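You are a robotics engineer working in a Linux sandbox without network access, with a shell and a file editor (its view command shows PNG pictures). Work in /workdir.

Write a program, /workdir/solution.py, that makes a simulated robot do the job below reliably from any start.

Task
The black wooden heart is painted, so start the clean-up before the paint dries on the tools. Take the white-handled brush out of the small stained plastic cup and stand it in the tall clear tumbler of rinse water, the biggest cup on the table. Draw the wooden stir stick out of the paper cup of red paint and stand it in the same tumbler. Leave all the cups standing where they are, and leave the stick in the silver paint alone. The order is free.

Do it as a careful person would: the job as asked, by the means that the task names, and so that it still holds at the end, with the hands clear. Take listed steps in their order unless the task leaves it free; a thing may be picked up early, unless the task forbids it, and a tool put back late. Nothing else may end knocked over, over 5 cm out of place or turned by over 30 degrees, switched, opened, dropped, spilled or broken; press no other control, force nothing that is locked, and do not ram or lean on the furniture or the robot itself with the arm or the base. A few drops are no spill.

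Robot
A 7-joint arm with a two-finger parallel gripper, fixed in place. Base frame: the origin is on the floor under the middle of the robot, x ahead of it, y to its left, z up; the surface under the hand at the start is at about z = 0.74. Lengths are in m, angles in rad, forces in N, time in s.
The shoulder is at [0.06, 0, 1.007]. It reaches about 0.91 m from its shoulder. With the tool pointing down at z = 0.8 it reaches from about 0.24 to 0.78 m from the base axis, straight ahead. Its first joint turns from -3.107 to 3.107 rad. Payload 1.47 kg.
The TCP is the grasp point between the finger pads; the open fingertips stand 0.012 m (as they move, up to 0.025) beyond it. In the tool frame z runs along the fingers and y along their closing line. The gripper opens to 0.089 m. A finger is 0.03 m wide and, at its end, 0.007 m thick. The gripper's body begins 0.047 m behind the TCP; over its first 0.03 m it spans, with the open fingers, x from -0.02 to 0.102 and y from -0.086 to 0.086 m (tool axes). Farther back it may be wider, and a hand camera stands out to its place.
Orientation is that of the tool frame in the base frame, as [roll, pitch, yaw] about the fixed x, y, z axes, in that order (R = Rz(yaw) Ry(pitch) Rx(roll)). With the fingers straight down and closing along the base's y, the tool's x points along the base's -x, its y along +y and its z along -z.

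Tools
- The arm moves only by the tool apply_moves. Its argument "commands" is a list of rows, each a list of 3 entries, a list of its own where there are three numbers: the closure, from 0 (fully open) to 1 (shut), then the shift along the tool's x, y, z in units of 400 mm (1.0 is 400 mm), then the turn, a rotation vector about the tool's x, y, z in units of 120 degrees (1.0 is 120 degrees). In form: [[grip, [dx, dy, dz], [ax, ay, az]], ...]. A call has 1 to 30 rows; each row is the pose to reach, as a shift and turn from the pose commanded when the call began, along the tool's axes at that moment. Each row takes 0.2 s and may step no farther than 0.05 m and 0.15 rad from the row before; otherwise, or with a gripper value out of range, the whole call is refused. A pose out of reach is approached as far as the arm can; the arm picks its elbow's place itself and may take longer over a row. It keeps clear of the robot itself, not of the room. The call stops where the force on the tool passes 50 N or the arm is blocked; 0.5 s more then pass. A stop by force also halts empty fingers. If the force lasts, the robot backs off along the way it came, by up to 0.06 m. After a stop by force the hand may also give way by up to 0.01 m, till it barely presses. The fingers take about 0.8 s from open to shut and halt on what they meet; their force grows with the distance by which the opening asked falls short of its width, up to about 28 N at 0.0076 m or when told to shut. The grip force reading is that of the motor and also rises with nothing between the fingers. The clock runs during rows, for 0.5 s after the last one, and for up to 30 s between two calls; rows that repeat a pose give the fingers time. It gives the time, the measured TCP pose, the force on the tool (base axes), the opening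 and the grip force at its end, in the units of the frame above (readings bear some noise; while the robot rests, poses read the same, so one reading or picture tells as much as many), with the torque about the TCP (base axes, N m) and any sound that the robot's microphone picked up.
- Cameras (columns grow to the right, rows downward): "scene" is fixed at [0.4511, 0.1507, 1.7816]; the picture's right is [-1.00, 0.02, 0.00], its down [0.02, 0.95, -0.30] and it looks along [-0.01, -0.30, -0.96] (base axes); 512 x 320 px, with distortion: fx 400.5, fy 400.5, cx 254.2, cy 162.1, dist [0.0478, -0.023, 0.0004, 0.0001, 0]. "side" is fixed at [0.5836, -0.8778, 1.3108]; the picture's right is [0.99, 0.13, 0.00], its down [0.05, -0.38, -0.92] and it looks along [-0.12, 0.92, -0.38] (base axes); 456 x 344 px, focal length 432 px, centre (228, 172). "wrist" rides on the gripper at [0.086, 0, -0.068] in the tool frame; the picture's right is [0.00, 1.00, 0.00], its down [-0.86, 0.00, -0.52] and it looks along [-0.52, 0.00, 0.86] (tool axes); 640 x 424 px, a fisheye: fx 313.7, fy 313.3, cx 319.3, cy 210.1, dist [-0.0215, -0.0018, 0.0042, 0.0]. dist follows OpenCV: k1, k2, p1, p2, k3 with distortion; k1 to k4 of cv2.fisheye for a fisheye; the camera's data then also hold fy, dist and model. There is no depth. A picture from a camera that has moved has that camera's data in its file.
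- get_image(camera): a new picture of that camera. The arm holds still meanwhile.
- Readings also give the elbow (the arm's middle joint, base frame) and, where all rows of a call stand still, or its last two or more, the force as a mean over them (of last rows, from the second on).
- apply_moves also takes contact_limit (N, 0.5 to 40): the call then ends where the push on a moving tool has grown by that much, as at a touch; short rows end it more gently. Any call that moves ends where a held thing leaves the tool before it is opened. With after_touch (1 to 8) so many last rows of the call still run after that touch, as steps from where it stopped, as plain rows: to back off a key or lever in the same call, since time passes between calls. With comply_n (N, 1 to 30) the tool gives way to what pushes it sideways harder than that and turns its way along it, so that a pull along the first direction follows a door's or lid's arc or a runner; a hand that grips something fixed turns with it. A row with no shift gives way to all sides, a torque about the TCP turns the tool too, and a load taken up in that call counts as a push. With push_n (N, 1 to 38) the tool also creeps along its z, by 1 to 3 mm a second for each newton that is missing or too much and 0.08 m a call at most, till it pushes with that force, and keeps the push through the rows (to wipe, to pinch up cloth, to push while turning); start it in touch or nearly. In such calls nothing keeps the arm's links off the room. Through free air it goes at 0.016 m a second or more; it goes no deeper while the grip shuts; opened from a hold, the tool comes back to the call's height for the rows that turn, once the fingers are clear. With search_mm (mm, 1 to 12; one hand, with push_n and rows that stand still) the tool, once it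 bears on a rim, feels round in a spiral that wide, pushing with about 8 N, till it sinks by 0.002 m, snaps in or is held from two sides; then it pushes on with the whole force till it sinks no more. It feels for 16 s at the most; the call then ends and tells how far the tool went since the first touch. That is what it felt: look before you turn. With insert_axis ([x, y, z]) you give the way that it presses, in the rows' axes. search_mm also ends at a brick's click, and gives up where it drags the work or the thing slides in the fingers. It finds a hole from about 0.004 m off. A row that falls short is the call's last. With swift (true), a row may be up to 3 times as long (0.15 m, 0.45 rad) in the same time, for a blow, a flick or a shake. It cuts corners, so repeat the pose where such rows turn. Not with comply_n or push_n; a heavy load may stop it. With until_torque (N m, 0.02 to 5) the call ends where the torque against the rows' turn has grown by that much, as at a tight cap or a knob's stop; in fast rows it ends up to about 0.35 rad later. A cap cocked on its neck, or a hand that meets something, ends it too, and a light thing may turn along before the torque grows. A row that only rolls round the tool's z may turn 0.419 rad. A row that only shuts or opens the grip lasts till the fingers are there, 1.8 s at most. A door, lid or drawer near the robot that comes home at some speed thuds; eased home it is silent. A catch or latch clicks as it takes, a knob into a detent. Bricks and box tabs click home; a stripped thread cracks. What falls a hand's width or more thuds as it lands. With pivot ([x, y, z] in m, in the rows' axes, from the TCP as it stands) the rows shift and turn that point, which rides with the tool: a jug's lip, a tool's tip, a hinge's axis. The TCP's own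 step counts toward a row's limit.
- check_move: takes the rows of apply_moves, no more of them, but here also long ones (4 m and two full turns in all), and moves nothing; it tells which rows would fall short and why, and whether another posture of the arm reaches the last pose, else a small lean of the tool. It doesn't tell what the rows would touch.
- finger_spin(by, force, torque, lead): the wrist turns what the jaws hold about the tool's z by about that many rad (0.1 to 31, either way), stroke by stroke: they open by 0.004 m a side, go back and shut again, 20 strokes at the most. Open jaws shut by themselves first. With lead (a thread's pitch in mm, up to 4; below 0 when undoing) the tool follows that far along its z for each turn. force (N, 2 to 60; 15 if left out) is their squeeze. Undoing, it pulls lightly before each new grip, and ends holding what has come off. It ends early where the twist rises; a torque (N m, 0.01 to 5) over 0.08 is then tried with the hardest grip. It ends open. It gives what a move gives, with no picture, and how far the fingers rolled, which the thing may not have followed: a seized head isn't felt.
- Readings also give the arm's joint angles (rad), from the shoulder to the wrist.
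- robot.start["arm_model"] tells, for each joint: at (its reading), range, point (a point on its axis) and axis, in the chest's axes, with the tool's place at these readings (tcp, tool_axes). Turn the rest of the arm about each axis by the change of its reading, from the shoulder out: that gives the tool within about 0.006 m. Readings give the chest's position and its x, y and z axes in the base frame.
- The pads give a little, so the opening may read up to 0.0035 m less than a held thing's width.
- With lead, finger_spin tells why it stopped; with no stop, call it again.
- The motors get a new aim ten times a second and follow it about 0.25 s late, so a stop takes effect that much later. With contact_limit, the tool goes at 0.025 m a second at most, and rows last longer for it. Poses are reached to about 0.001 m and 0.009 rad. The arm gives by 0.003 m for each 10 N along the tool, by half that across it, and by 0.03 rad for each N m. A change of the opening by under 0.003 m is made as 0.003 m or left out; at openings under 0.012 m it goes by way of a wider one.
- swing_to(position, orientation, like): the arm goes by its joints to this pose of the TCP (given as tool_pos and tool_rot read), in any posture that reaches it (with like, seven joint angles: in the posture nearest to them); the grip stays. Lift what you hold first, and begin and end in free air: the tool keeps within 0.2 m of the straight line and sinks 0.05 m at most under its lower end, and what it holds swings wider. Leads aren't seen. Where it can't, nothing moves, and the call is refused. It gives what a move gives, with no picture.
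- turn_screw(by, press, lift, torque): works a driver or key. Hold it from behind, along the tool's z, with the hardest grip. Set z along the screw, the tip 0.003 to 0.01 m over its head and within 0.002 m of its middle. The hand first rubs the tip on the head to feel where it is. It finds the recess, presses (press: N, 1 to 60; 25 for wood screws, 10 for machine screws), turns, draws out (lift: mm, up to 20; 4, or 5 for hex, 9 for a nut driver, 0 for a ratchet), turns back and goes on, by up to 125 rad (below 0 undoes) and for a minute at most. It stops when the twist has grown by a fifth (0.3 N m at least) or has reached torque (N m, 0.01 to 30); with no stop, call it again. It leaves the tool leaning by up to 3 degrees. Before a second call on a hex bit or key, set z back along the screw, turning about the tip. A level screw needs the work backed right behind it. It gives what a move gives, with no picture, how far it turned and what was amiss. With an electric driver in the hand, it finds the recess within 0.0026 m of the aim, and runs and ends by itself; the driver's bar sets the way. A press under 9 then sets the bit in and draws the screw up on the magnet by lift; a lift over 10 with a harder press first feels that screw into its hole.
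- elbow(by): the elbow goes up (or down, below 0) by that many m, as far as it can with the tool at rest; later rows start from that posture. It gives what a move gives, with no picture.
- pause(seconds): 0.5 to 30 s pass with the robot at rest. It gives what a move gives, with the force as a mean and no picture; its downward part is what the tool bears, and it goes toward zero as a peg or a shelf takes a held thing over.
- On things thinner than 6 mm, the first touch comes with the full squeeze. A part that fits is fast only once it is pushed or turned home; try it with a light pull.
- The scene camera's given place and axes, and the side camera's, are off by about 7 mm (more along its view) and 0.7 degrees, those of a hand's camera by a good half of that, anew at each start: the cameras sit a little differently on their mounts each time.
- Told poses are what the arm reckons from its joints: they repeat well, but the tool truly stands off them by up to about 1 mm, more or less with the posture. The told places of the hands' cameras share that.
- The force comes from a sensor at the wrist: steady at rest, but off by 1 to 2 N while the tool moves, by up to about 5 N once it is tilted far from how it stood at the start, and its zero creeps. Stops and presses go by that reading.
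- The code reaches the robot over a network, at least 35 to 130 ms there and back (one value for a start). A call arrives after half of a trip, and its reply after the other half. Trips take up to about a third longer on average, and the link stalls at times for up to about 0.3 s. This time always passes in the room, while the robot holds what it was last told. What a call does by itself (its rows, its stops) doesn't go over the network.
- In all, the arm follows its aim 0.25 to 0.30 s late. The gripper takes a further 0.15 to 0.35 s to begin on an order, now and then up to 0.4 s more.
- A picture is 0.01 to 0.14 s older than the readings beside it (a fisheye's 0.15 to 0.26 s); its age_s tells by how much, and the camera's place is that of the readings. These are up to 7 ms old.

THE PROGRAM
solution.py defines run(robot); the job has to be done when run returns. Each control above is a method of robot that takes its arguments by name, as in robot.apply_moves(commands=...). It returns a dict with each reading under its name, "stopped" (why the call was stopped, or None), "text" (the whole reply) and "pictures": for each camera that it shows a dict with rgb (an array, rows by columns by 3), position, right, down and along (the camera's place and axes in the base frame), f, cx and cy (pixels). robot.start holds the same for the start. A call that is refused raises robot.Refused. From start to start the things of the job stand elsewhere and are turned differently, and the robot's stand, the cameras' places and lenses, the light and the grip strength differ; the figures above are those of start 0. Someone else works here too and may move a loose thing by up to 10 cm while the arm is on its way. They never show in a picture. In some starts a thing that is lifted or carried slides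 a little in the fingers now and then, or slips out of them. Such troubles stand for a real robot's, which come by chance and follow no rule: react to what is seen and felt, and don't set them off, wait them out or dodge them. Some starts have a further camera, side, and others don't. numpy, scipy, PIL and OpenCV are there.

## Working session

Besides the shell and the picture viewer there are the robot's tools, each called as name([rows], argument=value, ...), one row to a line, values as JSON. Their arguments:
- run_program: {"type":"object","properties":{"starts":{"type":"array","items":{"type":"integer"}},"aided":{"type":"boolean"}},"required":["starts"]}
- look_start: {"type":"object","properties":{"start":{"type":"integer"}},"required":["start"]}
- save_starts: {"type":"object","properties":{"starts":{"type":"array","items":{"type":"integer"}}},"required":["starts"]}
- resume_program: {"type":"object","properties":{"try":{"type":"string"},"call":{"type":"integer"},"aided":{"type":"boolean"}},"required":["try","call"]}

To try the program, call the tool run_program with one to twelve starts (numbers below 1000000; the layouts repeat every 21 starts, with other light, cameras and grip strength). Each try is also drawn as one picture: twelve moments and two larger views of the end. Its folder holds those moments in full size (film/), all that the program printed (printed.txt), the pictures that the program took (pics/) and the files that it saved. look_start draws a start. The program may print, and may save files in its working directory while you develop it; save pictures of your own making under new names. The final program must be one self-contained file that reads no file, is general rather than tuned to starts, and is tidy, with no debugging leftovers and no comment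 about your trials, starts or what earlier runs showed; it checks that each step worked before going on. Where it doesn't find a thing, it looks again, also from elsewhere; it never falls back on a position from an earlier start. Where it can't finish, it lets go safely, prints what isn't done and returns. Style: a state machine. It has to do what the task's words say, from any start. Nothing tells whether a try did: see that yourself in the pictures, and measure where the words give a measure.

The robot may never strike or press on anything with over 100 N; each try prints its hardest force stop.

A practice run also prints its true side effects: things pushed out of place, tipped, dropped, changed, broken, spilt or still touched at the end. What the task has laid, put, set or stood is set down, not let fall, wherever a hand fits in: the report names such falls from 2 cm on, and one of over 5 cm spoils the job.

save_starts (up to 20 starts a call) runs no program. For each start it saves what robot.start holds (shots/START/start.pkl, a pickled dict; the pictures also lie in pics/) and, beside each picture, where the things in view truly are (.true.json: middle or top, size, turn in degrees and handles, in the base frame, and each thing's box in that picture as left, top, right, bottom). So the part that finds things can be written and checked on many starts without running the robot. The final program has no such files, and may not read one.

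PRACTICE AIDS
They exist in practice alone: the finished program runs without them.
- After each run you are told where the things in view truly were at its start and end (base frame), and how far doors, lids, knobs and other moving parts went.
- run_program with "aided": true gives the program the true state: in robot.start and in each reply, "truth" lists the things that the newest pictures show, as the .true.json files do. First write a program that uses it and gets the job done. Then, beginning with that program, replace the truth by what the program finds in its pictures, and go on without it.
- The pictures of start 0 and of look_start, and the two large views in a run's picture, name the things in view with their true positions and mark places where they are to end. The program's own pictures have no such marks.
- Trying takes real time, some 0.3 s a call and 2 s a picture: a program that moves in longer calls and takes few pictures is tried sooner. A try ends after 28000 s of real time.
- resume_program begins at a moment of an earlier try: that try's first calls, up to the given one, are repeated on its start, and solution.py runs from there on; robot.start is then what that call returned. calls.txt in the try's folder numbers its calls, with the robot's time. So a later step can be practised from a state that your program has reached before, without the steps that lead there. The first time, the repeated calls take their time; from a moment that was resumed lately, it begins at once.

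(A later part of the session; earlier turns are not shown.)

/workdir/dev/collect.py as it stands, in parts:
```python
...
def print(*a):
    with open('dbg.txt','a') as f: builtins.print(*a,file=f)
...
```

run_program(starts=[112,113,114,115,116,117,118,119,120,5003,77041,912345])

```text
start 112: the program ran to its end; ended at 124 s after 72 calls; force stops 0; side effects: none; picture: runs/022_start112/film.png
truly, at the start (base frame, m): art brush middle [0.822, -0.067, 0.814], turned 179.0 degrees; rinse cup middle [0.374, -0.069, 0.795], turned 3.0 degrees; red stir stick middle [0.577, -0.154, 0.791], turned -20.0 degrees; red paint tube middle [0.623, -0.04, 0.83], turned 173.0 degrees; texture paste tube middle [0.68, -0.011, 0.837], turned 169.0 degrees; tote lid middle [0.525, 0.445, 0.886], turned -90.0 degrees; tube cap middle [0.623, -0.04, 0.751], turned 173.0 degrees; red paint cup middle [0.585, -0.139, 0.768], turned -6.0 degrees
truly, at the end (base frame, m): art brush middle [0.369, -0.043, 0.82], turned -119.0 degrees; rinse cup middle [0.374, -0.069, 0.795], turned 3.0 degrees; red stir stick middle [0.373, -0.072, 0.791], turned -83.0 degrees; pearl paint flip lid middle [0.557, -0.298, 0.836], turned to -0.0 degrees (shut 0.0, open 150.0); red paint tube middle [0.623, -0.04, 0.83], turned 173.0 degrees; pearl paint cap middle [0.557, -0.298, 0.824], turned -5.0 degrees; red paint cup middle [0.585, -0.139, 0.768], turned -6.0 degrees; gold paint flip lid middle [0.532, -0.354, 0.836], turned to -0.0 degrees (shut 0.0, open 150.0); gold paint cap middle [0.532, -0.354, 0.824], turned -1.0 degrees; pearl paint bottle middle [0.557, -0.298, 0.784], turned -5.0 degrees; tube cap middle [0.623, -0.04, 0.751], turned 173.0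 degrees; gold paint bottle middle [0.532, -0.354, 0.784], turned -1.0 degrees; texture paste tube middle [0.68, -0.011, 0.837], turned 169.0 degrees; gold paint cup middle [0.647, -0.158, 0.768], turned -10.0 degrees
truly, parts that move: pearl paint flip lid turns from 0 (shut) to 150 (open) degrees: -0 at the start, -0 to -0 on the way, -0 at the end; gold paint flip lid turns from 0 (shut) to 150 (open) degrees: -0 at the start, -0 to -0 on the way, -0 at the end
The stir stick stands in the tumbler.
The brush stands in the tumbler.

start 113: the program ran to its end; ended at 141 s after 86 calls; force stops 0; side effects: none; picture: runs/022_start113/film.png
truly, at the start (base frame, m): art brush middle [0.872, -0.017, 0.814], turned 179.0 degrees; rinse cup middle [0.399, -0.092, 0.795], turned -32.0 degrees; red stir stick middle [0.627, -0.104, 0.791], turned -20.0 degrees; red paint tube middle [0.673, 0.01, 0.83], turned 173.0 degrees; pearl paint flip lid middle [0.607, -0.248, 0.836], turned to -0.0 degrees (shut 0.0, open 150.0); texture paste tube middle [0.73, 0.039, 0.837], turned 169.0 degrees; pearl paint cap middle [0.607, -0.248, 0.824], turned -5.0 degrees; red paint cup middle [0.635, -0.089, 0.768], turned -6.0 degrees
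truly, at the end (base frame, m): art brush middle [0.384, -0.068, 0.821], turned -107.0 degrees; rinse cup middle [0.399, -0.092, 0.795], turned -32.0 degrees; red stir stick middle [0.404, -0.097, 0.791], turned -114.0 degrees; pearl paint flip lid middle [0.607, -0.248, 0.836], turned to -0.0 degrees (shut 0.0, open 150.0); pearl paint cap middle [0.607, -0.248, 0.824], turned -5.0 degrees; gold paint flip lid middle [0.582, -0.304, 0.836], turned to -0.0 degrees (shut 0.0, open 150.0); gold paint cap middle [0.582, -0.304, 0.824], turned -1.0 degrees; pearl paint bottle middle [0.607, -0.248, 0.784], turned -5.0 degrees; gold paint bottle middle [0.582, -0.304, 0.784], turned -1.0 degrees; red paint cup middle [0.635, -0.089, 0.768], turned -6.0 degrees; red paint tube middle [0.673, 0.01, 0.83], turned 173.0 degrees; gold paint cup middle [0.697, -0.108, 0.768], turned -10.0 degrees; tube cap middle [0.673, 0.01, 0.751], turned 173.0 degrees
truly, parts that move: pearl paint flip lid turns from 0 (shut) to 150 (open) degrees: -0 at the start, -0 to -0 on the way, -0 at the end; gold paint flip lid turns from 0 (shut) to 150 (open) degrees: -0 at the start, -0 to -0 on the way, -0 at the end
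The stir stick stands in the tumbler.
The brush stands in the tumbler.

start 114: the program ran to its end; ended at 125 s after 80 calls; force stops 0; side effects: none; picture: runs/022_start114/film.png
truly, at the start (base frame, m): art brush middle [0.822, -0.017, 0.814], turned 179.0 degrees; rinse cup middle [0.266, -0.061, 0.795], turned 17.0 degrees; red stir stick middle [0.577, -0.104, 0.791], turned -20.0 degrees; pearl paint flip lid middle [0.557, -0.248, 0.836], turned to -0.0 degrees (shut 0.0, open 150.0); gold paint flip lid middle [0.532, -0.304, 0.836], turned to -0.0 degrees (shut 0.0, open 150.0); pearl paint cap middle [0.557, -0.248, 0.824], turned -5.0 degrees; gold paint cap middle [0.532, -0.304, 0.824], turned -1.0 degrees; pearl paint bottle middle [0.557, -0.248, 0.784], turned -5.0 degrees; gold paint bottle middle [0.532, -0.304, 0.784], turned -1.0 degrees; red paint cup middle [0.585, -0.089, 0.768], turned -6.0 degrees
truly, at the end (base frame, m): art brush middle [0.273, -0.084, 0.819], turned -52.0 degrees; rinse cup middle [0.266, -0.061, 0.795], turned 17.0 degrees; red stir stick middle [0.262, -0.064, 0.79], turned -12.0 degrees; pearl paint flip lid middle [0.557, -0.248, 0.836], turned to -0.0 degrees (shut 0.0, open 150.0); red paint tube middle [0.623, 0.01, 0.83], turned 173.0 degrees; red paint cup middle [0.585, -0.089, 0.768], turned -6.0 degrees; pearl paint cap middle [0.557, -0.248, 0.824], turned -5.0 degrees
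truly, parts that move: pearl paint flip lid turns from 0 (shut) to 150 (open) degrees: -0 at the start, -0 to -0 on the way, -0 at the end; gold paint flip lid turns from 0 (shut) to 150 (open) degrees: -0 at the start, -0 to -0 on the way, -0 at the end
The stir stick stands in the tumbler.
The brush stands in the tumbler.

start 115: the program ran to its end; ended at 124 s after 72 calls; force stops 0; side effects: none; picture: runs/022_start115/film.png
truly, at the start (base frame, m): art brush middle [0.872, -0.067, 0.814], turned 179.0 degrees; rinse cup middle [0.48, -0.072, 0.795], turned -118.0 degrees; red stir stick middle [0.627, -0.154, 0.791], turned -20.0 degrees; red paint tube middle [0.673, -0.04, 0.83], turned 173.0 degrees; tote lid middle [0.575, 0.445, 0.886], turned -90.0 degrees
truly, at the end (base frame, m): art brush middle [0.509, -0.074, 0.822], turned 156.0 degrees; rinse cup middle [0.48, -0.072, 0.795], turned -118.0 degrees; red stir stick middle [0.479, -0.075, 0.79], turned -28.0 degrees; red paint tube middle [0.673, -0.04, 0.83], turned 173.0 degrees; red paint cup middle [0.635, -0.139, 0.768], turned -6.0 degrees; pearl paint flip lid middle [0.607, -0.298, 0.836], turned to -0.0 degrees (shut 0.0, open 150.0); pearl paint cap middle [0.607, -0.298, 0.824], turned -5.0 degrees; gold paint flip lid middle [0.582, -0.354, 0.836], turned to -0.0 degrees (shut 0.0, open 150.0); tube cap middle [0.673, -0.04, 0.751], turned 173.0 degrees; texture paste tube middle [0.73, -0.011, 0.837], turned 169.0 degrees; gold paint cap middle [0.582, -0.354, 0.824], turned -1.0 degrees; pearl paint bottle middle [0.607, -0.298, 0.784], turned -5.0 degrees; gold paint cup middle [0.697, -0.158, 0.768], turned -10.0 degrees; gold paint bottle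 middle [0.582, -0.354, 0.784], turned -1.0 degrees; tube cap middle [0.73, -0.011, 0.754], turned 169.0 degrees
truly, parts that move: pearl paint flip lid turns from 0 (shut) to 150 (open) degrees: -0 at the start, -0 to -0 on the way, -0 at the end; gold paint flip lid turns from 0 (shut) to 150 (open) degrees: -0 at the start, -0 to -0 on the way, -0 at the end
The stir stick stands in the tumbler.
The brush stands in the tumbler.

start 116: the program ran to its end; ended at 114 s after 72 calls; force stops 0; side effects: none; picture: runs/022_start116/film.png
truly, at the start (base frame, m): art brush middle [0.822, -0.017, 0.814], turned 179.0 degrees; rinse cup middle [0.285, -0.042, 0.795], turned 9.0 degrees; red stir stick middle [0.577, -0.104, 0.791], turned -20.0 degrees; gold paint flip lid middle [0.532, -0.304, 0.836], turned to -0.0 degrees (shut 0.0, open 150.0); pearl paint flip lid middle [0.557, -0.248, 0.836], turned to -0.0 degrees (shut 0.0, open 150.0); gold paint cap middle [0.532, -0.304, 0.824], turned -1.0 degrees; pearl paint cap middle [0.557, -0.248, 0.824], turned -5.0 degrees; gold paint bottle middle [0.532, -0.304, 0.784], turned -1.0 degrees; pearl paint bottle middle [0.557, -0.248, 0.784], turned -5.0 degrees; red paint cup middle [0.585, -0.089, 0.768], turned -6.0 degrees; gold paint cup middle [0.647, -0.108, 0.768], turned -10.0 degrees; portion cup middle [0.694, -0.321, 0.766], turned 161.0 degrees; red paint tube middle [0.623, 0.01, 0.83], turned 173.0 degrees
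truly, at the end (base frame, m): art brush middle [0.301, -0.066, 0.822], turned -85.0 degrees; rinse cup middle [0.285, -0.042, 0.795], turned 9.0 degrees; red stir stick middle [0.284, -0.045, 0.79], turned -17.0 degrees; red paint tube middle [0.623, 0.01, 0.83], turned 173.0 degrees; red paint cup middle [0.585, -0.089, 0.768], turned -6.0 degrees; pearl paint flip lid middle [0.557, -0.248, 0.836], turned to -0.0 degrees (shut 0.0, open 150.0); pearl paint cap middle [0.557, -0.248, 0.824], turned -5.0 degrees
truly, parts that move: gold paint flip lid turns from 0 (shut) to 150 (open) degrees: -0 at the start, -0 to -0 on the way, -0 at the end; pearl paint flip lid turns from 0 (shut) to 150 (open) degrees: -0 at the start, -0 to -0 on the way, -0 at the end
The stir stick stands in the tumbler.
The brush stands in the tumbler.

start 117: the program ran to its end; ended at 122 s after 72 calls; force stops 0; side effects: none; picture: runs/022_start117/film.png
truly, at the start (base frame, m): art brush middle [0.822, -0.017, 0.814], turned 179.0 degrees; rinse cup middle [0.354, -0.1, 0.795], turned 53.0 degrees; red stir stick middle [0.577, -0.104, 0.791], turned -20.0 degrees; pearl paint flip lid middle [0.557, -0.248, 0.836], turned to -0.0 degrees (shut 0.0, open 150.0); gold paint flip lid middle [0.532, -0.304, 0.836], turned to -0.0 degrees (shut 0.0, open 150.0); pearl paint cap middle [0.557, -0.248, 0.824], turned -5.0 degrees; gold paint cap middle [0.532, -0.304, 0.824], turned -1.0 degrees; pearl paint bottle middle [0.557, -0.248, 0.784], turned -5.0 degrees; gold paint bottle middle [0.532, -0.304, 0.784], turned -1.0 degrees; red paint cup middle [0.585, -0.089, 0.768], turned -6.0 degrees; red paint tube middle [0.623, 0.01, 0.83],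 turned 173.0 degrees; gold paint cup middle [0.647, -0.108, 0.768], turned -10.0 degrees; portion cup middle [0.694, -0.321, 0.766], turned 161.0 degrees; texture paste tube middle [0.68, 0.039, 0.837], turned 169.0 degrees; tube cap middle [0.623, 0.01, 0.751], turned 173.0 degrees
truly, at the end (base frame, m): art brush middle [0.34, -0.121, 0.82], turned -113.0 degrees; rinse cup middle [0.354, -0.1, 0.795], turned 53.0 degrees; red stir stick middle [0.352, -0.101, 0.791], turned -32.0 degrees; pearl paint flip lid middle [0.557, -0.248, 0.836], turned to -0.0 degrees (shut 0.0, open 150.0); pearl paint cap middle [0.557, -0.248, 0.824], turned -5.0 degrees; red paint tube middle [0.623, 0.01, 0.83], turned 173.0 degrees; red paint cup middle [0.585, -0.087, 0.768], turned -5.0 degrees; gold paint flip lid middle [0.532, -0.304, 0.836], turned to -0.0 degrees (shut 0.0, open 150.0); gold paint cap middle [0.532, -0.304, 0.824], turned -1.0 degrees; pearl paint bottle middle [0.557, -0.248, 0.784], turned -5.0 degrees; texture paste tube middle [0.68, 0.039, 0.837], turned 169.0 degrees; tube cap middle [0.623, 0.01, 0.751], turned 173.0 degrees; gold paint bottle middle [0.532, -0.304, 0.784], turned -1.0 degrees; gold paint cup middle [0.647, -0.108, 0.768], turned -10.0 degrees; tube cap middle [0.68, 0.039, 0.754], turned 169.0 degrees; silver stir stick middle [0.732, -0.046, 0.791], turned 87.0 degrees
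truly, parts that move: pearl paint flip lid turns from 0 (shut) to 150 (open) degrees: -0 at the start, -0 to -0 on the way, -0 at the end; gold paint flip lid turns from 0 (shut) to 150 (open) degrees: -0 at the start, -0 to -0 on the way, -0 at the end
The stir stick stands in the tumbler.
The brush stands in the tumbler.

start 118: the program ran to its end; ended at 124 s after 79 calls; force stops 0; side effects: none; picture: runs/022_start118/film.png
truly, at the start (base frame, m): art brush middle [0.822, -0.017, 0.814], turned 179.0 degrees; rinse cup middle [0.287, -0.147, 0.795], turned -66.0 degrees; red stir stick middle [0.577, -0.104, 0.791], turned -20.0 degrees; gold paint flip lid middle [0.532, -0.304, 0.836], turned to -0.0 degrees (shut 0.0, open 150.0); pearl paint flip lid middle [0.557, -0.248, 0.836], turned to -0.0 degrees (shut 0.0, open 150.0); gold paint cap middle [0.532, -0.304, 0.824], turned -1.0 degrees; pearl paint cap middle [0.557, -0.248, 0.824], turned -5.0 degrees; gold paint bottle middle [0.532, -0.304, 0.784], turned -1.0 degrees; pearl paint bottle middle [0.557, -0.248, 0.784], turned -5.0 degrees
truly, at the end (base frame, m): art brush middle [0.309, -0.141, 0.818], turned -84.0 degrees; rinse cup middle [0.287, -0.147, 0.795], turned -66.0 degrees; red stir stick middle [0.284, -0.145, 0.79], turned -80.0 degrees; pearl paint flip lid middle [0.557, -0.248, 0.836], turned to -0.0 degrees (shut 0.0, open 150.0); gold paint flip lid middle [0.532, -0.304, 0.836], turned to -0.0 degrees (shut 0.0, open 150.0); pearl paint cap middle [0.557, -0.248, 0.824], turned -5.0 degrees; gold paint cap middle [0.532, -0.304, 0.824], turned -1.0 degrees; pearl paint bottle middle [0.557, -0.248, 0.784], turned -5.0 degrees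; gold paint bottle middle [0.532, -0.304, 0.784], turned -1.0 degrees; red paint cup middle [0.586, -0.089, 0.768], turned -7.0 degrees; red paint tube middle [0.623, 0.01, 0.83], turned 173.0 degrees
truly, parts that move: gold paint flip lid turns from 0 (shut) to 150 (open) degrees: -0 at the start, -0 to -0 on the way, -0 at the end; pearl paint flip lid turns from 0 (shut) to 150 (open) degrees: -0 at the start, -0 to -0 on the way, -0 at the end
The stir stick stands in the tumbler.
The brush stands in the tumbler.

start 119: the program ran to its end; ended at 120 s after 72 calls; force stops 0; side effects: none; picture: runs/022_start119/film.png
truly, at the start (base frame, m): art brush middle [0.872, -0.067, 0.814], turned 179.0 degrees; rinse cup middle [0.427, -0.066, 0.795], turned 25.0 degrees; red stir stick middle [0.627, -0.154, 0.791], turned -20.0 degrees; tote lid middle [0.575, 0.445, 0.886], turned -90.0 degrees; red paint tube middle [0.673, -0.04, 0.83], turned 173.0 degrees
truly, at the end (base frame, m): art brush middle [0.426, -0.038, 0.821], turned -115.0 degrees; rinse cup middle [0.427, -0.066, 0.795], turned 25.0 degrees; red stir stick middle [0.426, -0.07, 0.79], turned -67.0 degrees; red paint tube middle [0.673, -0.04, 0.83], turned 173.0 degrees; pearl paint flip lid middle [0.607, -0.298, 0.836], turned to -0.0 degrees (shut 0.0, open 150.0); pearl paint cap middle [0.607, -0.298, 0.824], turned -5.0 degrees; red paint cup middle [0.635, -0.139, 0.768], turned -5.0 degrees; gold paint flip lid middle [0.582, -0.354, 0.836], turned to -0.0 degrees (shut 0.0, open 150.0); gold paint cap middle [0.582, -0.354, 0.824], turned -1.0 degrees; texture paste tube middle [0.73, -0.011, 0.837], turned 169.0 degrees; pearl paint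 bottle middle [0.607, -0.298, 0.784], turned -5.0 degrees; tube cap middle [0.673, -0.04, 0.751], turned 173.0 degrees; gold paint cup middle [0.697, -0.158, 0.768], turned -10.0 degrees; gold paint bottle middle [0.582, -0.354, 0.784], turned -1.0 degrees; tube cap middle [0.73, -0.011, 0.754], turned 169.0 degrees; silver stir stick middle [0.782, -0.096, 0.791], turned 87.0 degrees
truly, parts that move: pearl paint flip lid turns from 0 (shut) to 150 (open) degrees: -0 at the start, -0 to -0 on the way, -0 at the end; gold paint flip lid turns from 0 (shut) to 150 (open) degrees: -0 at the start, -0 to -0 on the way, -0 at the end
The stir stick stands in the tumbler.
The brush stands in the tumbler.

start 120: the program ran to its end; ended at 118 s after 72 calls; force stops 0; side effects: none; picture: runs/022_start120/film.png
truly, at the start (base frame, m): art brush middle [0.872, -0.067, 0.814], turned 179.0 degrees; rinse cup middle [0.424, -0.132, 0.795], turned 4.0 degrees; red stir stick middle [0.627, -0.154, 0.791], turned -20.0 degrees; tote lid middle [0.575, 0.445, 0.886], turned -90.0 degrees
truly, at the end (base frame, m): art brush middle [0.409, -0.108, 0.822], turned -85.0 degrees; rinse cup middle [0.424, -0.132, 0.795], turned 4.0 degrees; red stir stick middle [0.423, -0.134, 0.79], turned -29.0 degrees; pearl paint flip lid middle [0.607, -0.298, 0.836], turned to -0.0 degrees (shut 0.0, open 150.0); pearl paint cap middle [0.607, -0.298, 0.824], turned -5.0 degrees; gold paint flip lid middle [0.582, -0.354, 0.836], turned to -0.0 degrees (shut 0.0, open 150.0); gold paint cap middle [0.582, -0.354, 0.824], turned -1.0 degrees; pearl paint bottle middle [0.607, -0.298, 0.784], turned -5.0 degrees; gold paint bottle middle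 [0.582, -0.354, 0.784], turned -1.0 degrees; red paint cup middle [0.636, -0.139, 0.768], turned -6.0 degrees; red paint tube middle [0.673, -0.04, 0.83], turned 173.0 degrees; gold paint cup middle [0.697, -0.158, 0.768], turned -10.0 degrees; tube cap middle [0.673, -0.04, 0.751], turned 173.0 degrees; texture paste tube middle [0.73, -0.011, 0.837], turned 169.0 degrees
truly, parts that move: pearl paint flip lid turns from 0 (shut) to 150 (open) degrees: -0 at the start, -0 to -0 on the way, -0 at the end; gold paint flip lid turns from 0 (shut) to 150 (open) degrees: -0 at the start, -0 to -0 on the way, -0 at the end
The stir stick stands in the tumbler.
The brush stands in the tumbler.

start 5003: the program ran to its end; ended at 121 s after 72 calls; force stops 0; side effects: none; picture: runs/022_start5003/film.png
truly, at the start (base frame, m): art brush middle [0.872, -0.067, 0.814], turned 179.0 degrees; rinse cup middle [0.383, -0.243, 0.795], turned 126.0 degrees; red stir stick middle [0.627, -0.154, 0.791], turned -20.0 degrees; pearl paint flip lid middle [0.607, -0.298, 0.836], turned to -0.0 degrees (shut 0.0, open 150.0); pearl paint cap middle [0.607, -0.298, 0.824], turned -5.0 degrees; gold paint flip lid middle [0.582, -0.354, 0.836], turned to -0.0 degrees (shut 0.0, open 150.0); gold paint cap middle [0.582, -0.354, 0.824], turned -1.0 degrees; pearl paint bottle middle [0.607, -0.298, 0.784], turned -5.0 degrees; red paint cup middle [0.635, -0.139, 0.768], turned -6.0 degrees; red paint tube middle [0.673, -0.04, 0.83], turned 173.0 degrees; gold paint bottle middle [0.582, -0.354, 0.784], turned -1.0 degrees
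truly, at the end (base frame, m): art brush middle [0.381, -0.269, 0.821], turned -115.0 degrees; rinse cup middle [0.383, -0.243, 0.795], turned 125.0 degrees; red stir stick middle [0.379, -0.243, 0.79], turned -47.0 degrees; pearl paint flip lid middle [0.607, -0.298, 0.836], turned to -0.0 degrees (shut 0.0, open 150.0); gold paint flip lid middle [0.582, -0.354, 0.836], turned to -0.0 degrees (shut 0.0, open 150.0); pearl paint cap middle [0.607, -0.298, 0.824], turned -5.0 degrees; gold paint cap middle [0.582, -0.354, 0.824], turned -1.0 degrees; pearl paint bottle middle [0.607, -0.298, 0.784], turned -5.0 degrees; gold paint bottle middle [0.582, -0.354, 0.784], turned -1.0 degrees; red paint cup middle [0.635, -0.138, 0.768], turned -6.0 degrees; red paint tube middle [0.673, -0.04, 0.83], turned 173.0 degrees; gold paint cup middle [0.697, -0.158, 0.768], turned -10.0 degrees; tube cap middle [0.673, -0.04, 0.751], turned 173.0 degrees
truly, parts that move: pearl paint flip lid turns from 0 (shut) to 150 (open) degrees: -0 at the start, -0 to -0 on the way, -0 at the end; gold paint flip lid turns from 0 (shut) to 150 (open) degrees: -0 at the start, -0 to -0 on the way, -0 at the end
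The stir stick stands in the tumbler.
The brush stands in the tumbler.

start 77041: the program ran to its end; ended at 120 s after 80 calls; force stops 0; side effects: none; picture: runs/022_start77041/film.png
truly, at the start (base frame, m): art brush middle [0.822, -0.017, 0.814], turned 179.0 degrees; rinse cup middle [0.287, -0.147, 0.795], turned -66.0 degrees; red stir stick middle [0.577, -0.104, 0.791], turned -20.0 degrees; pearl paint flip lid middle [0.557, -0.248, 0.836], turned to -0.0 degrees (shut 0.0, open 150.0); gold paint flip lid middle [0.532, -0.304, 0.836], turned to -0.0 degrees (shut 0.0, open 150.0); pearl paint cap middle [0.557, -0.248, 0.824], turned -5.0 degrees; gold paint cap middle [0.532, -0.304, 0.824], turned -1.0 degrees; pearl paint bottle middle [0.557, -0.248, 0.784], turned -5.0 degrees; gold paint bottle middle [0.532, -0.304, 0.784], turned -1.0 degrees
truly, at the end (base frame, m): art brush middle [0.301, -0.172, 0.822], turned -83.0 degrees; rinse cup middle [0.287, -0.147, 0.795], turned -66.0 degrees; red stir stick middle [0.284, -0.146, 0.79], turned -91.0 degrees; pearl paint flip lid middle [0.557, -0.248, 0.836], turned to -0.0 degrees (shut 0.0, open 150.0); pearl paint cap middle [0.557, -0.248, 0.824], turned -5.0 degrees; gold paint flip lid middle [0.532, -0.304, 0.836], turned to -0.0 degrees (shut 0.0, open 150.0); gold paint cap middle [0.532, -0.304, 0.824], turned -1.0 degrees; red paint cup middle [0.585, -0.089, 0.768], turned -6.0 degrees; pearl paint bottle middle [0.557, -0.248, 0.784], turned -5.0 degrees; red paint tube middle [0.623, 0.01, 0.83], turned 173.0 degrees; gold paint bottle middle [0.532, -0.304, 0.784], turned -1.0 degrees
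truly, parts that move: pearl paint flip lid turns from 0 (shut) to 150 (open) degrees: -0 at the start, -0 to -0 on the way, -0 at the end; gold paint flip lid turns from 0 (shut) to 150 (open) degrees: -0 at the start, -0 to -0 on the way, -0 at the end
The stir stick stands in the tumbler.
The brush stands in the tumbler.

start 912345: the program ran to its end; ended at 126 s after 72 calls; force stops 0; side effects: none; picture: runs/022_start912345/film.png
truly, at the start (base frame, m): art brush middle [0.822, -0.067, 0.814], turned 179.0 degrees; rinse cup middle [0.346, -0.113, 0.795], turned -153.0 degrees; red stir stick middle [0.577, -0.154, 0.791], turned -20.0 degrees; red paint tube middle [0.623, -0.04, 0.83], turned 173.0 degrees; texture paste tube middle [0.68, -0.011, 0.837], turned 169.0 degrees; red paint cup middle [0.585, -0.139, 0.768], turned -6.0 degrees; pearl paint flip lid middle [0.557, -0.298, 0.836], turned to -0.0 degrees (shut 0.0, open 150.0); pearl paint cap middle [0.557, -0.298, 0.824], turned -5.0 degrees; tube cap middle [0.623, -0.04, 0.751], turned 173.0 degrees; gold paint cup middle [0.647, -0.158, 0.768], turned -10.0 degrees
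truly, at the end (base frame, m): art brush middle [0.358, -0.089, 0.821], turned -141.0 degrees; rinse cup middle [0.346, -0.113, 0.795], turned -153.0 degrees; red stir stick middle [0.344, -0.117, 0.79], turned -59.0 degrees; pearl paint flip lid middle [0.557, -0.298, 0.836], turned to -0.0 degrees (shut 0.0, open 150.0); pearl paint cap middle [0.557, -0.298, 0.824], turned -5.0 degrees; red paint cup middle [0.585, -0.138, 0.768], turned -4.0 degrees; red paint tube middle [0.623, -0.04, 0.83], turned 173.0 degrees; gold paint flip lid middle [0.532, -0.354, 0.836], turned to -0.0 degrees (shut 0.0, open 150.0); gold paint cap middle [0.532, -0.354, 0.824], turned -1.0 degrees; pearl paint bottle middle [0.557, -0.298, 0.784], turned -5.0 degrees; gold paint bottle middle [0.532, -0.354, 0.784], turned -1.0 degrees; tube cap middle [0.623, -0.04, 0.751], turned 173.0 degrees
truly, parts that move: pearl paint flip lid turns from 0 (shut) to 150 (open) degrees: -0 at the start, -0 to -0 on the way, -0 at the end; gold paint flip lid turns from 0 (shut) to 150 (open) degrees: -0 at the start, -0 to -0 on the way, -0 at the end
The stir stick stands in the tumbler.
The brush stands in the tumbler.
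```

```bash
cd /workdir && md5sum solution.py dev/solution_v1.py && wc -l solution.py && python3 -c "import ast;ast.parse(open('solution.py').read());print('ok')" && ls runs | tail -15 && cat runs/022_start113/printed.txt | tail -30
```

```text
71a7a793a08caddb30aa8bea02d9494f  solution.py
71a7a793a08caddb30aa8bea02d9494f  dev/solution_v1.py
1075 solution.py
ok
021_start72
021_start76
021_start78
022_start112
022_start113
022_start114
022_start115
022_start116
022_start117
022_start118
022_start119
022_start120
022_start5003
022_start77041
022_start912345
The stir stick stands in the tumbler.
The brush stands in the tumbler.
```

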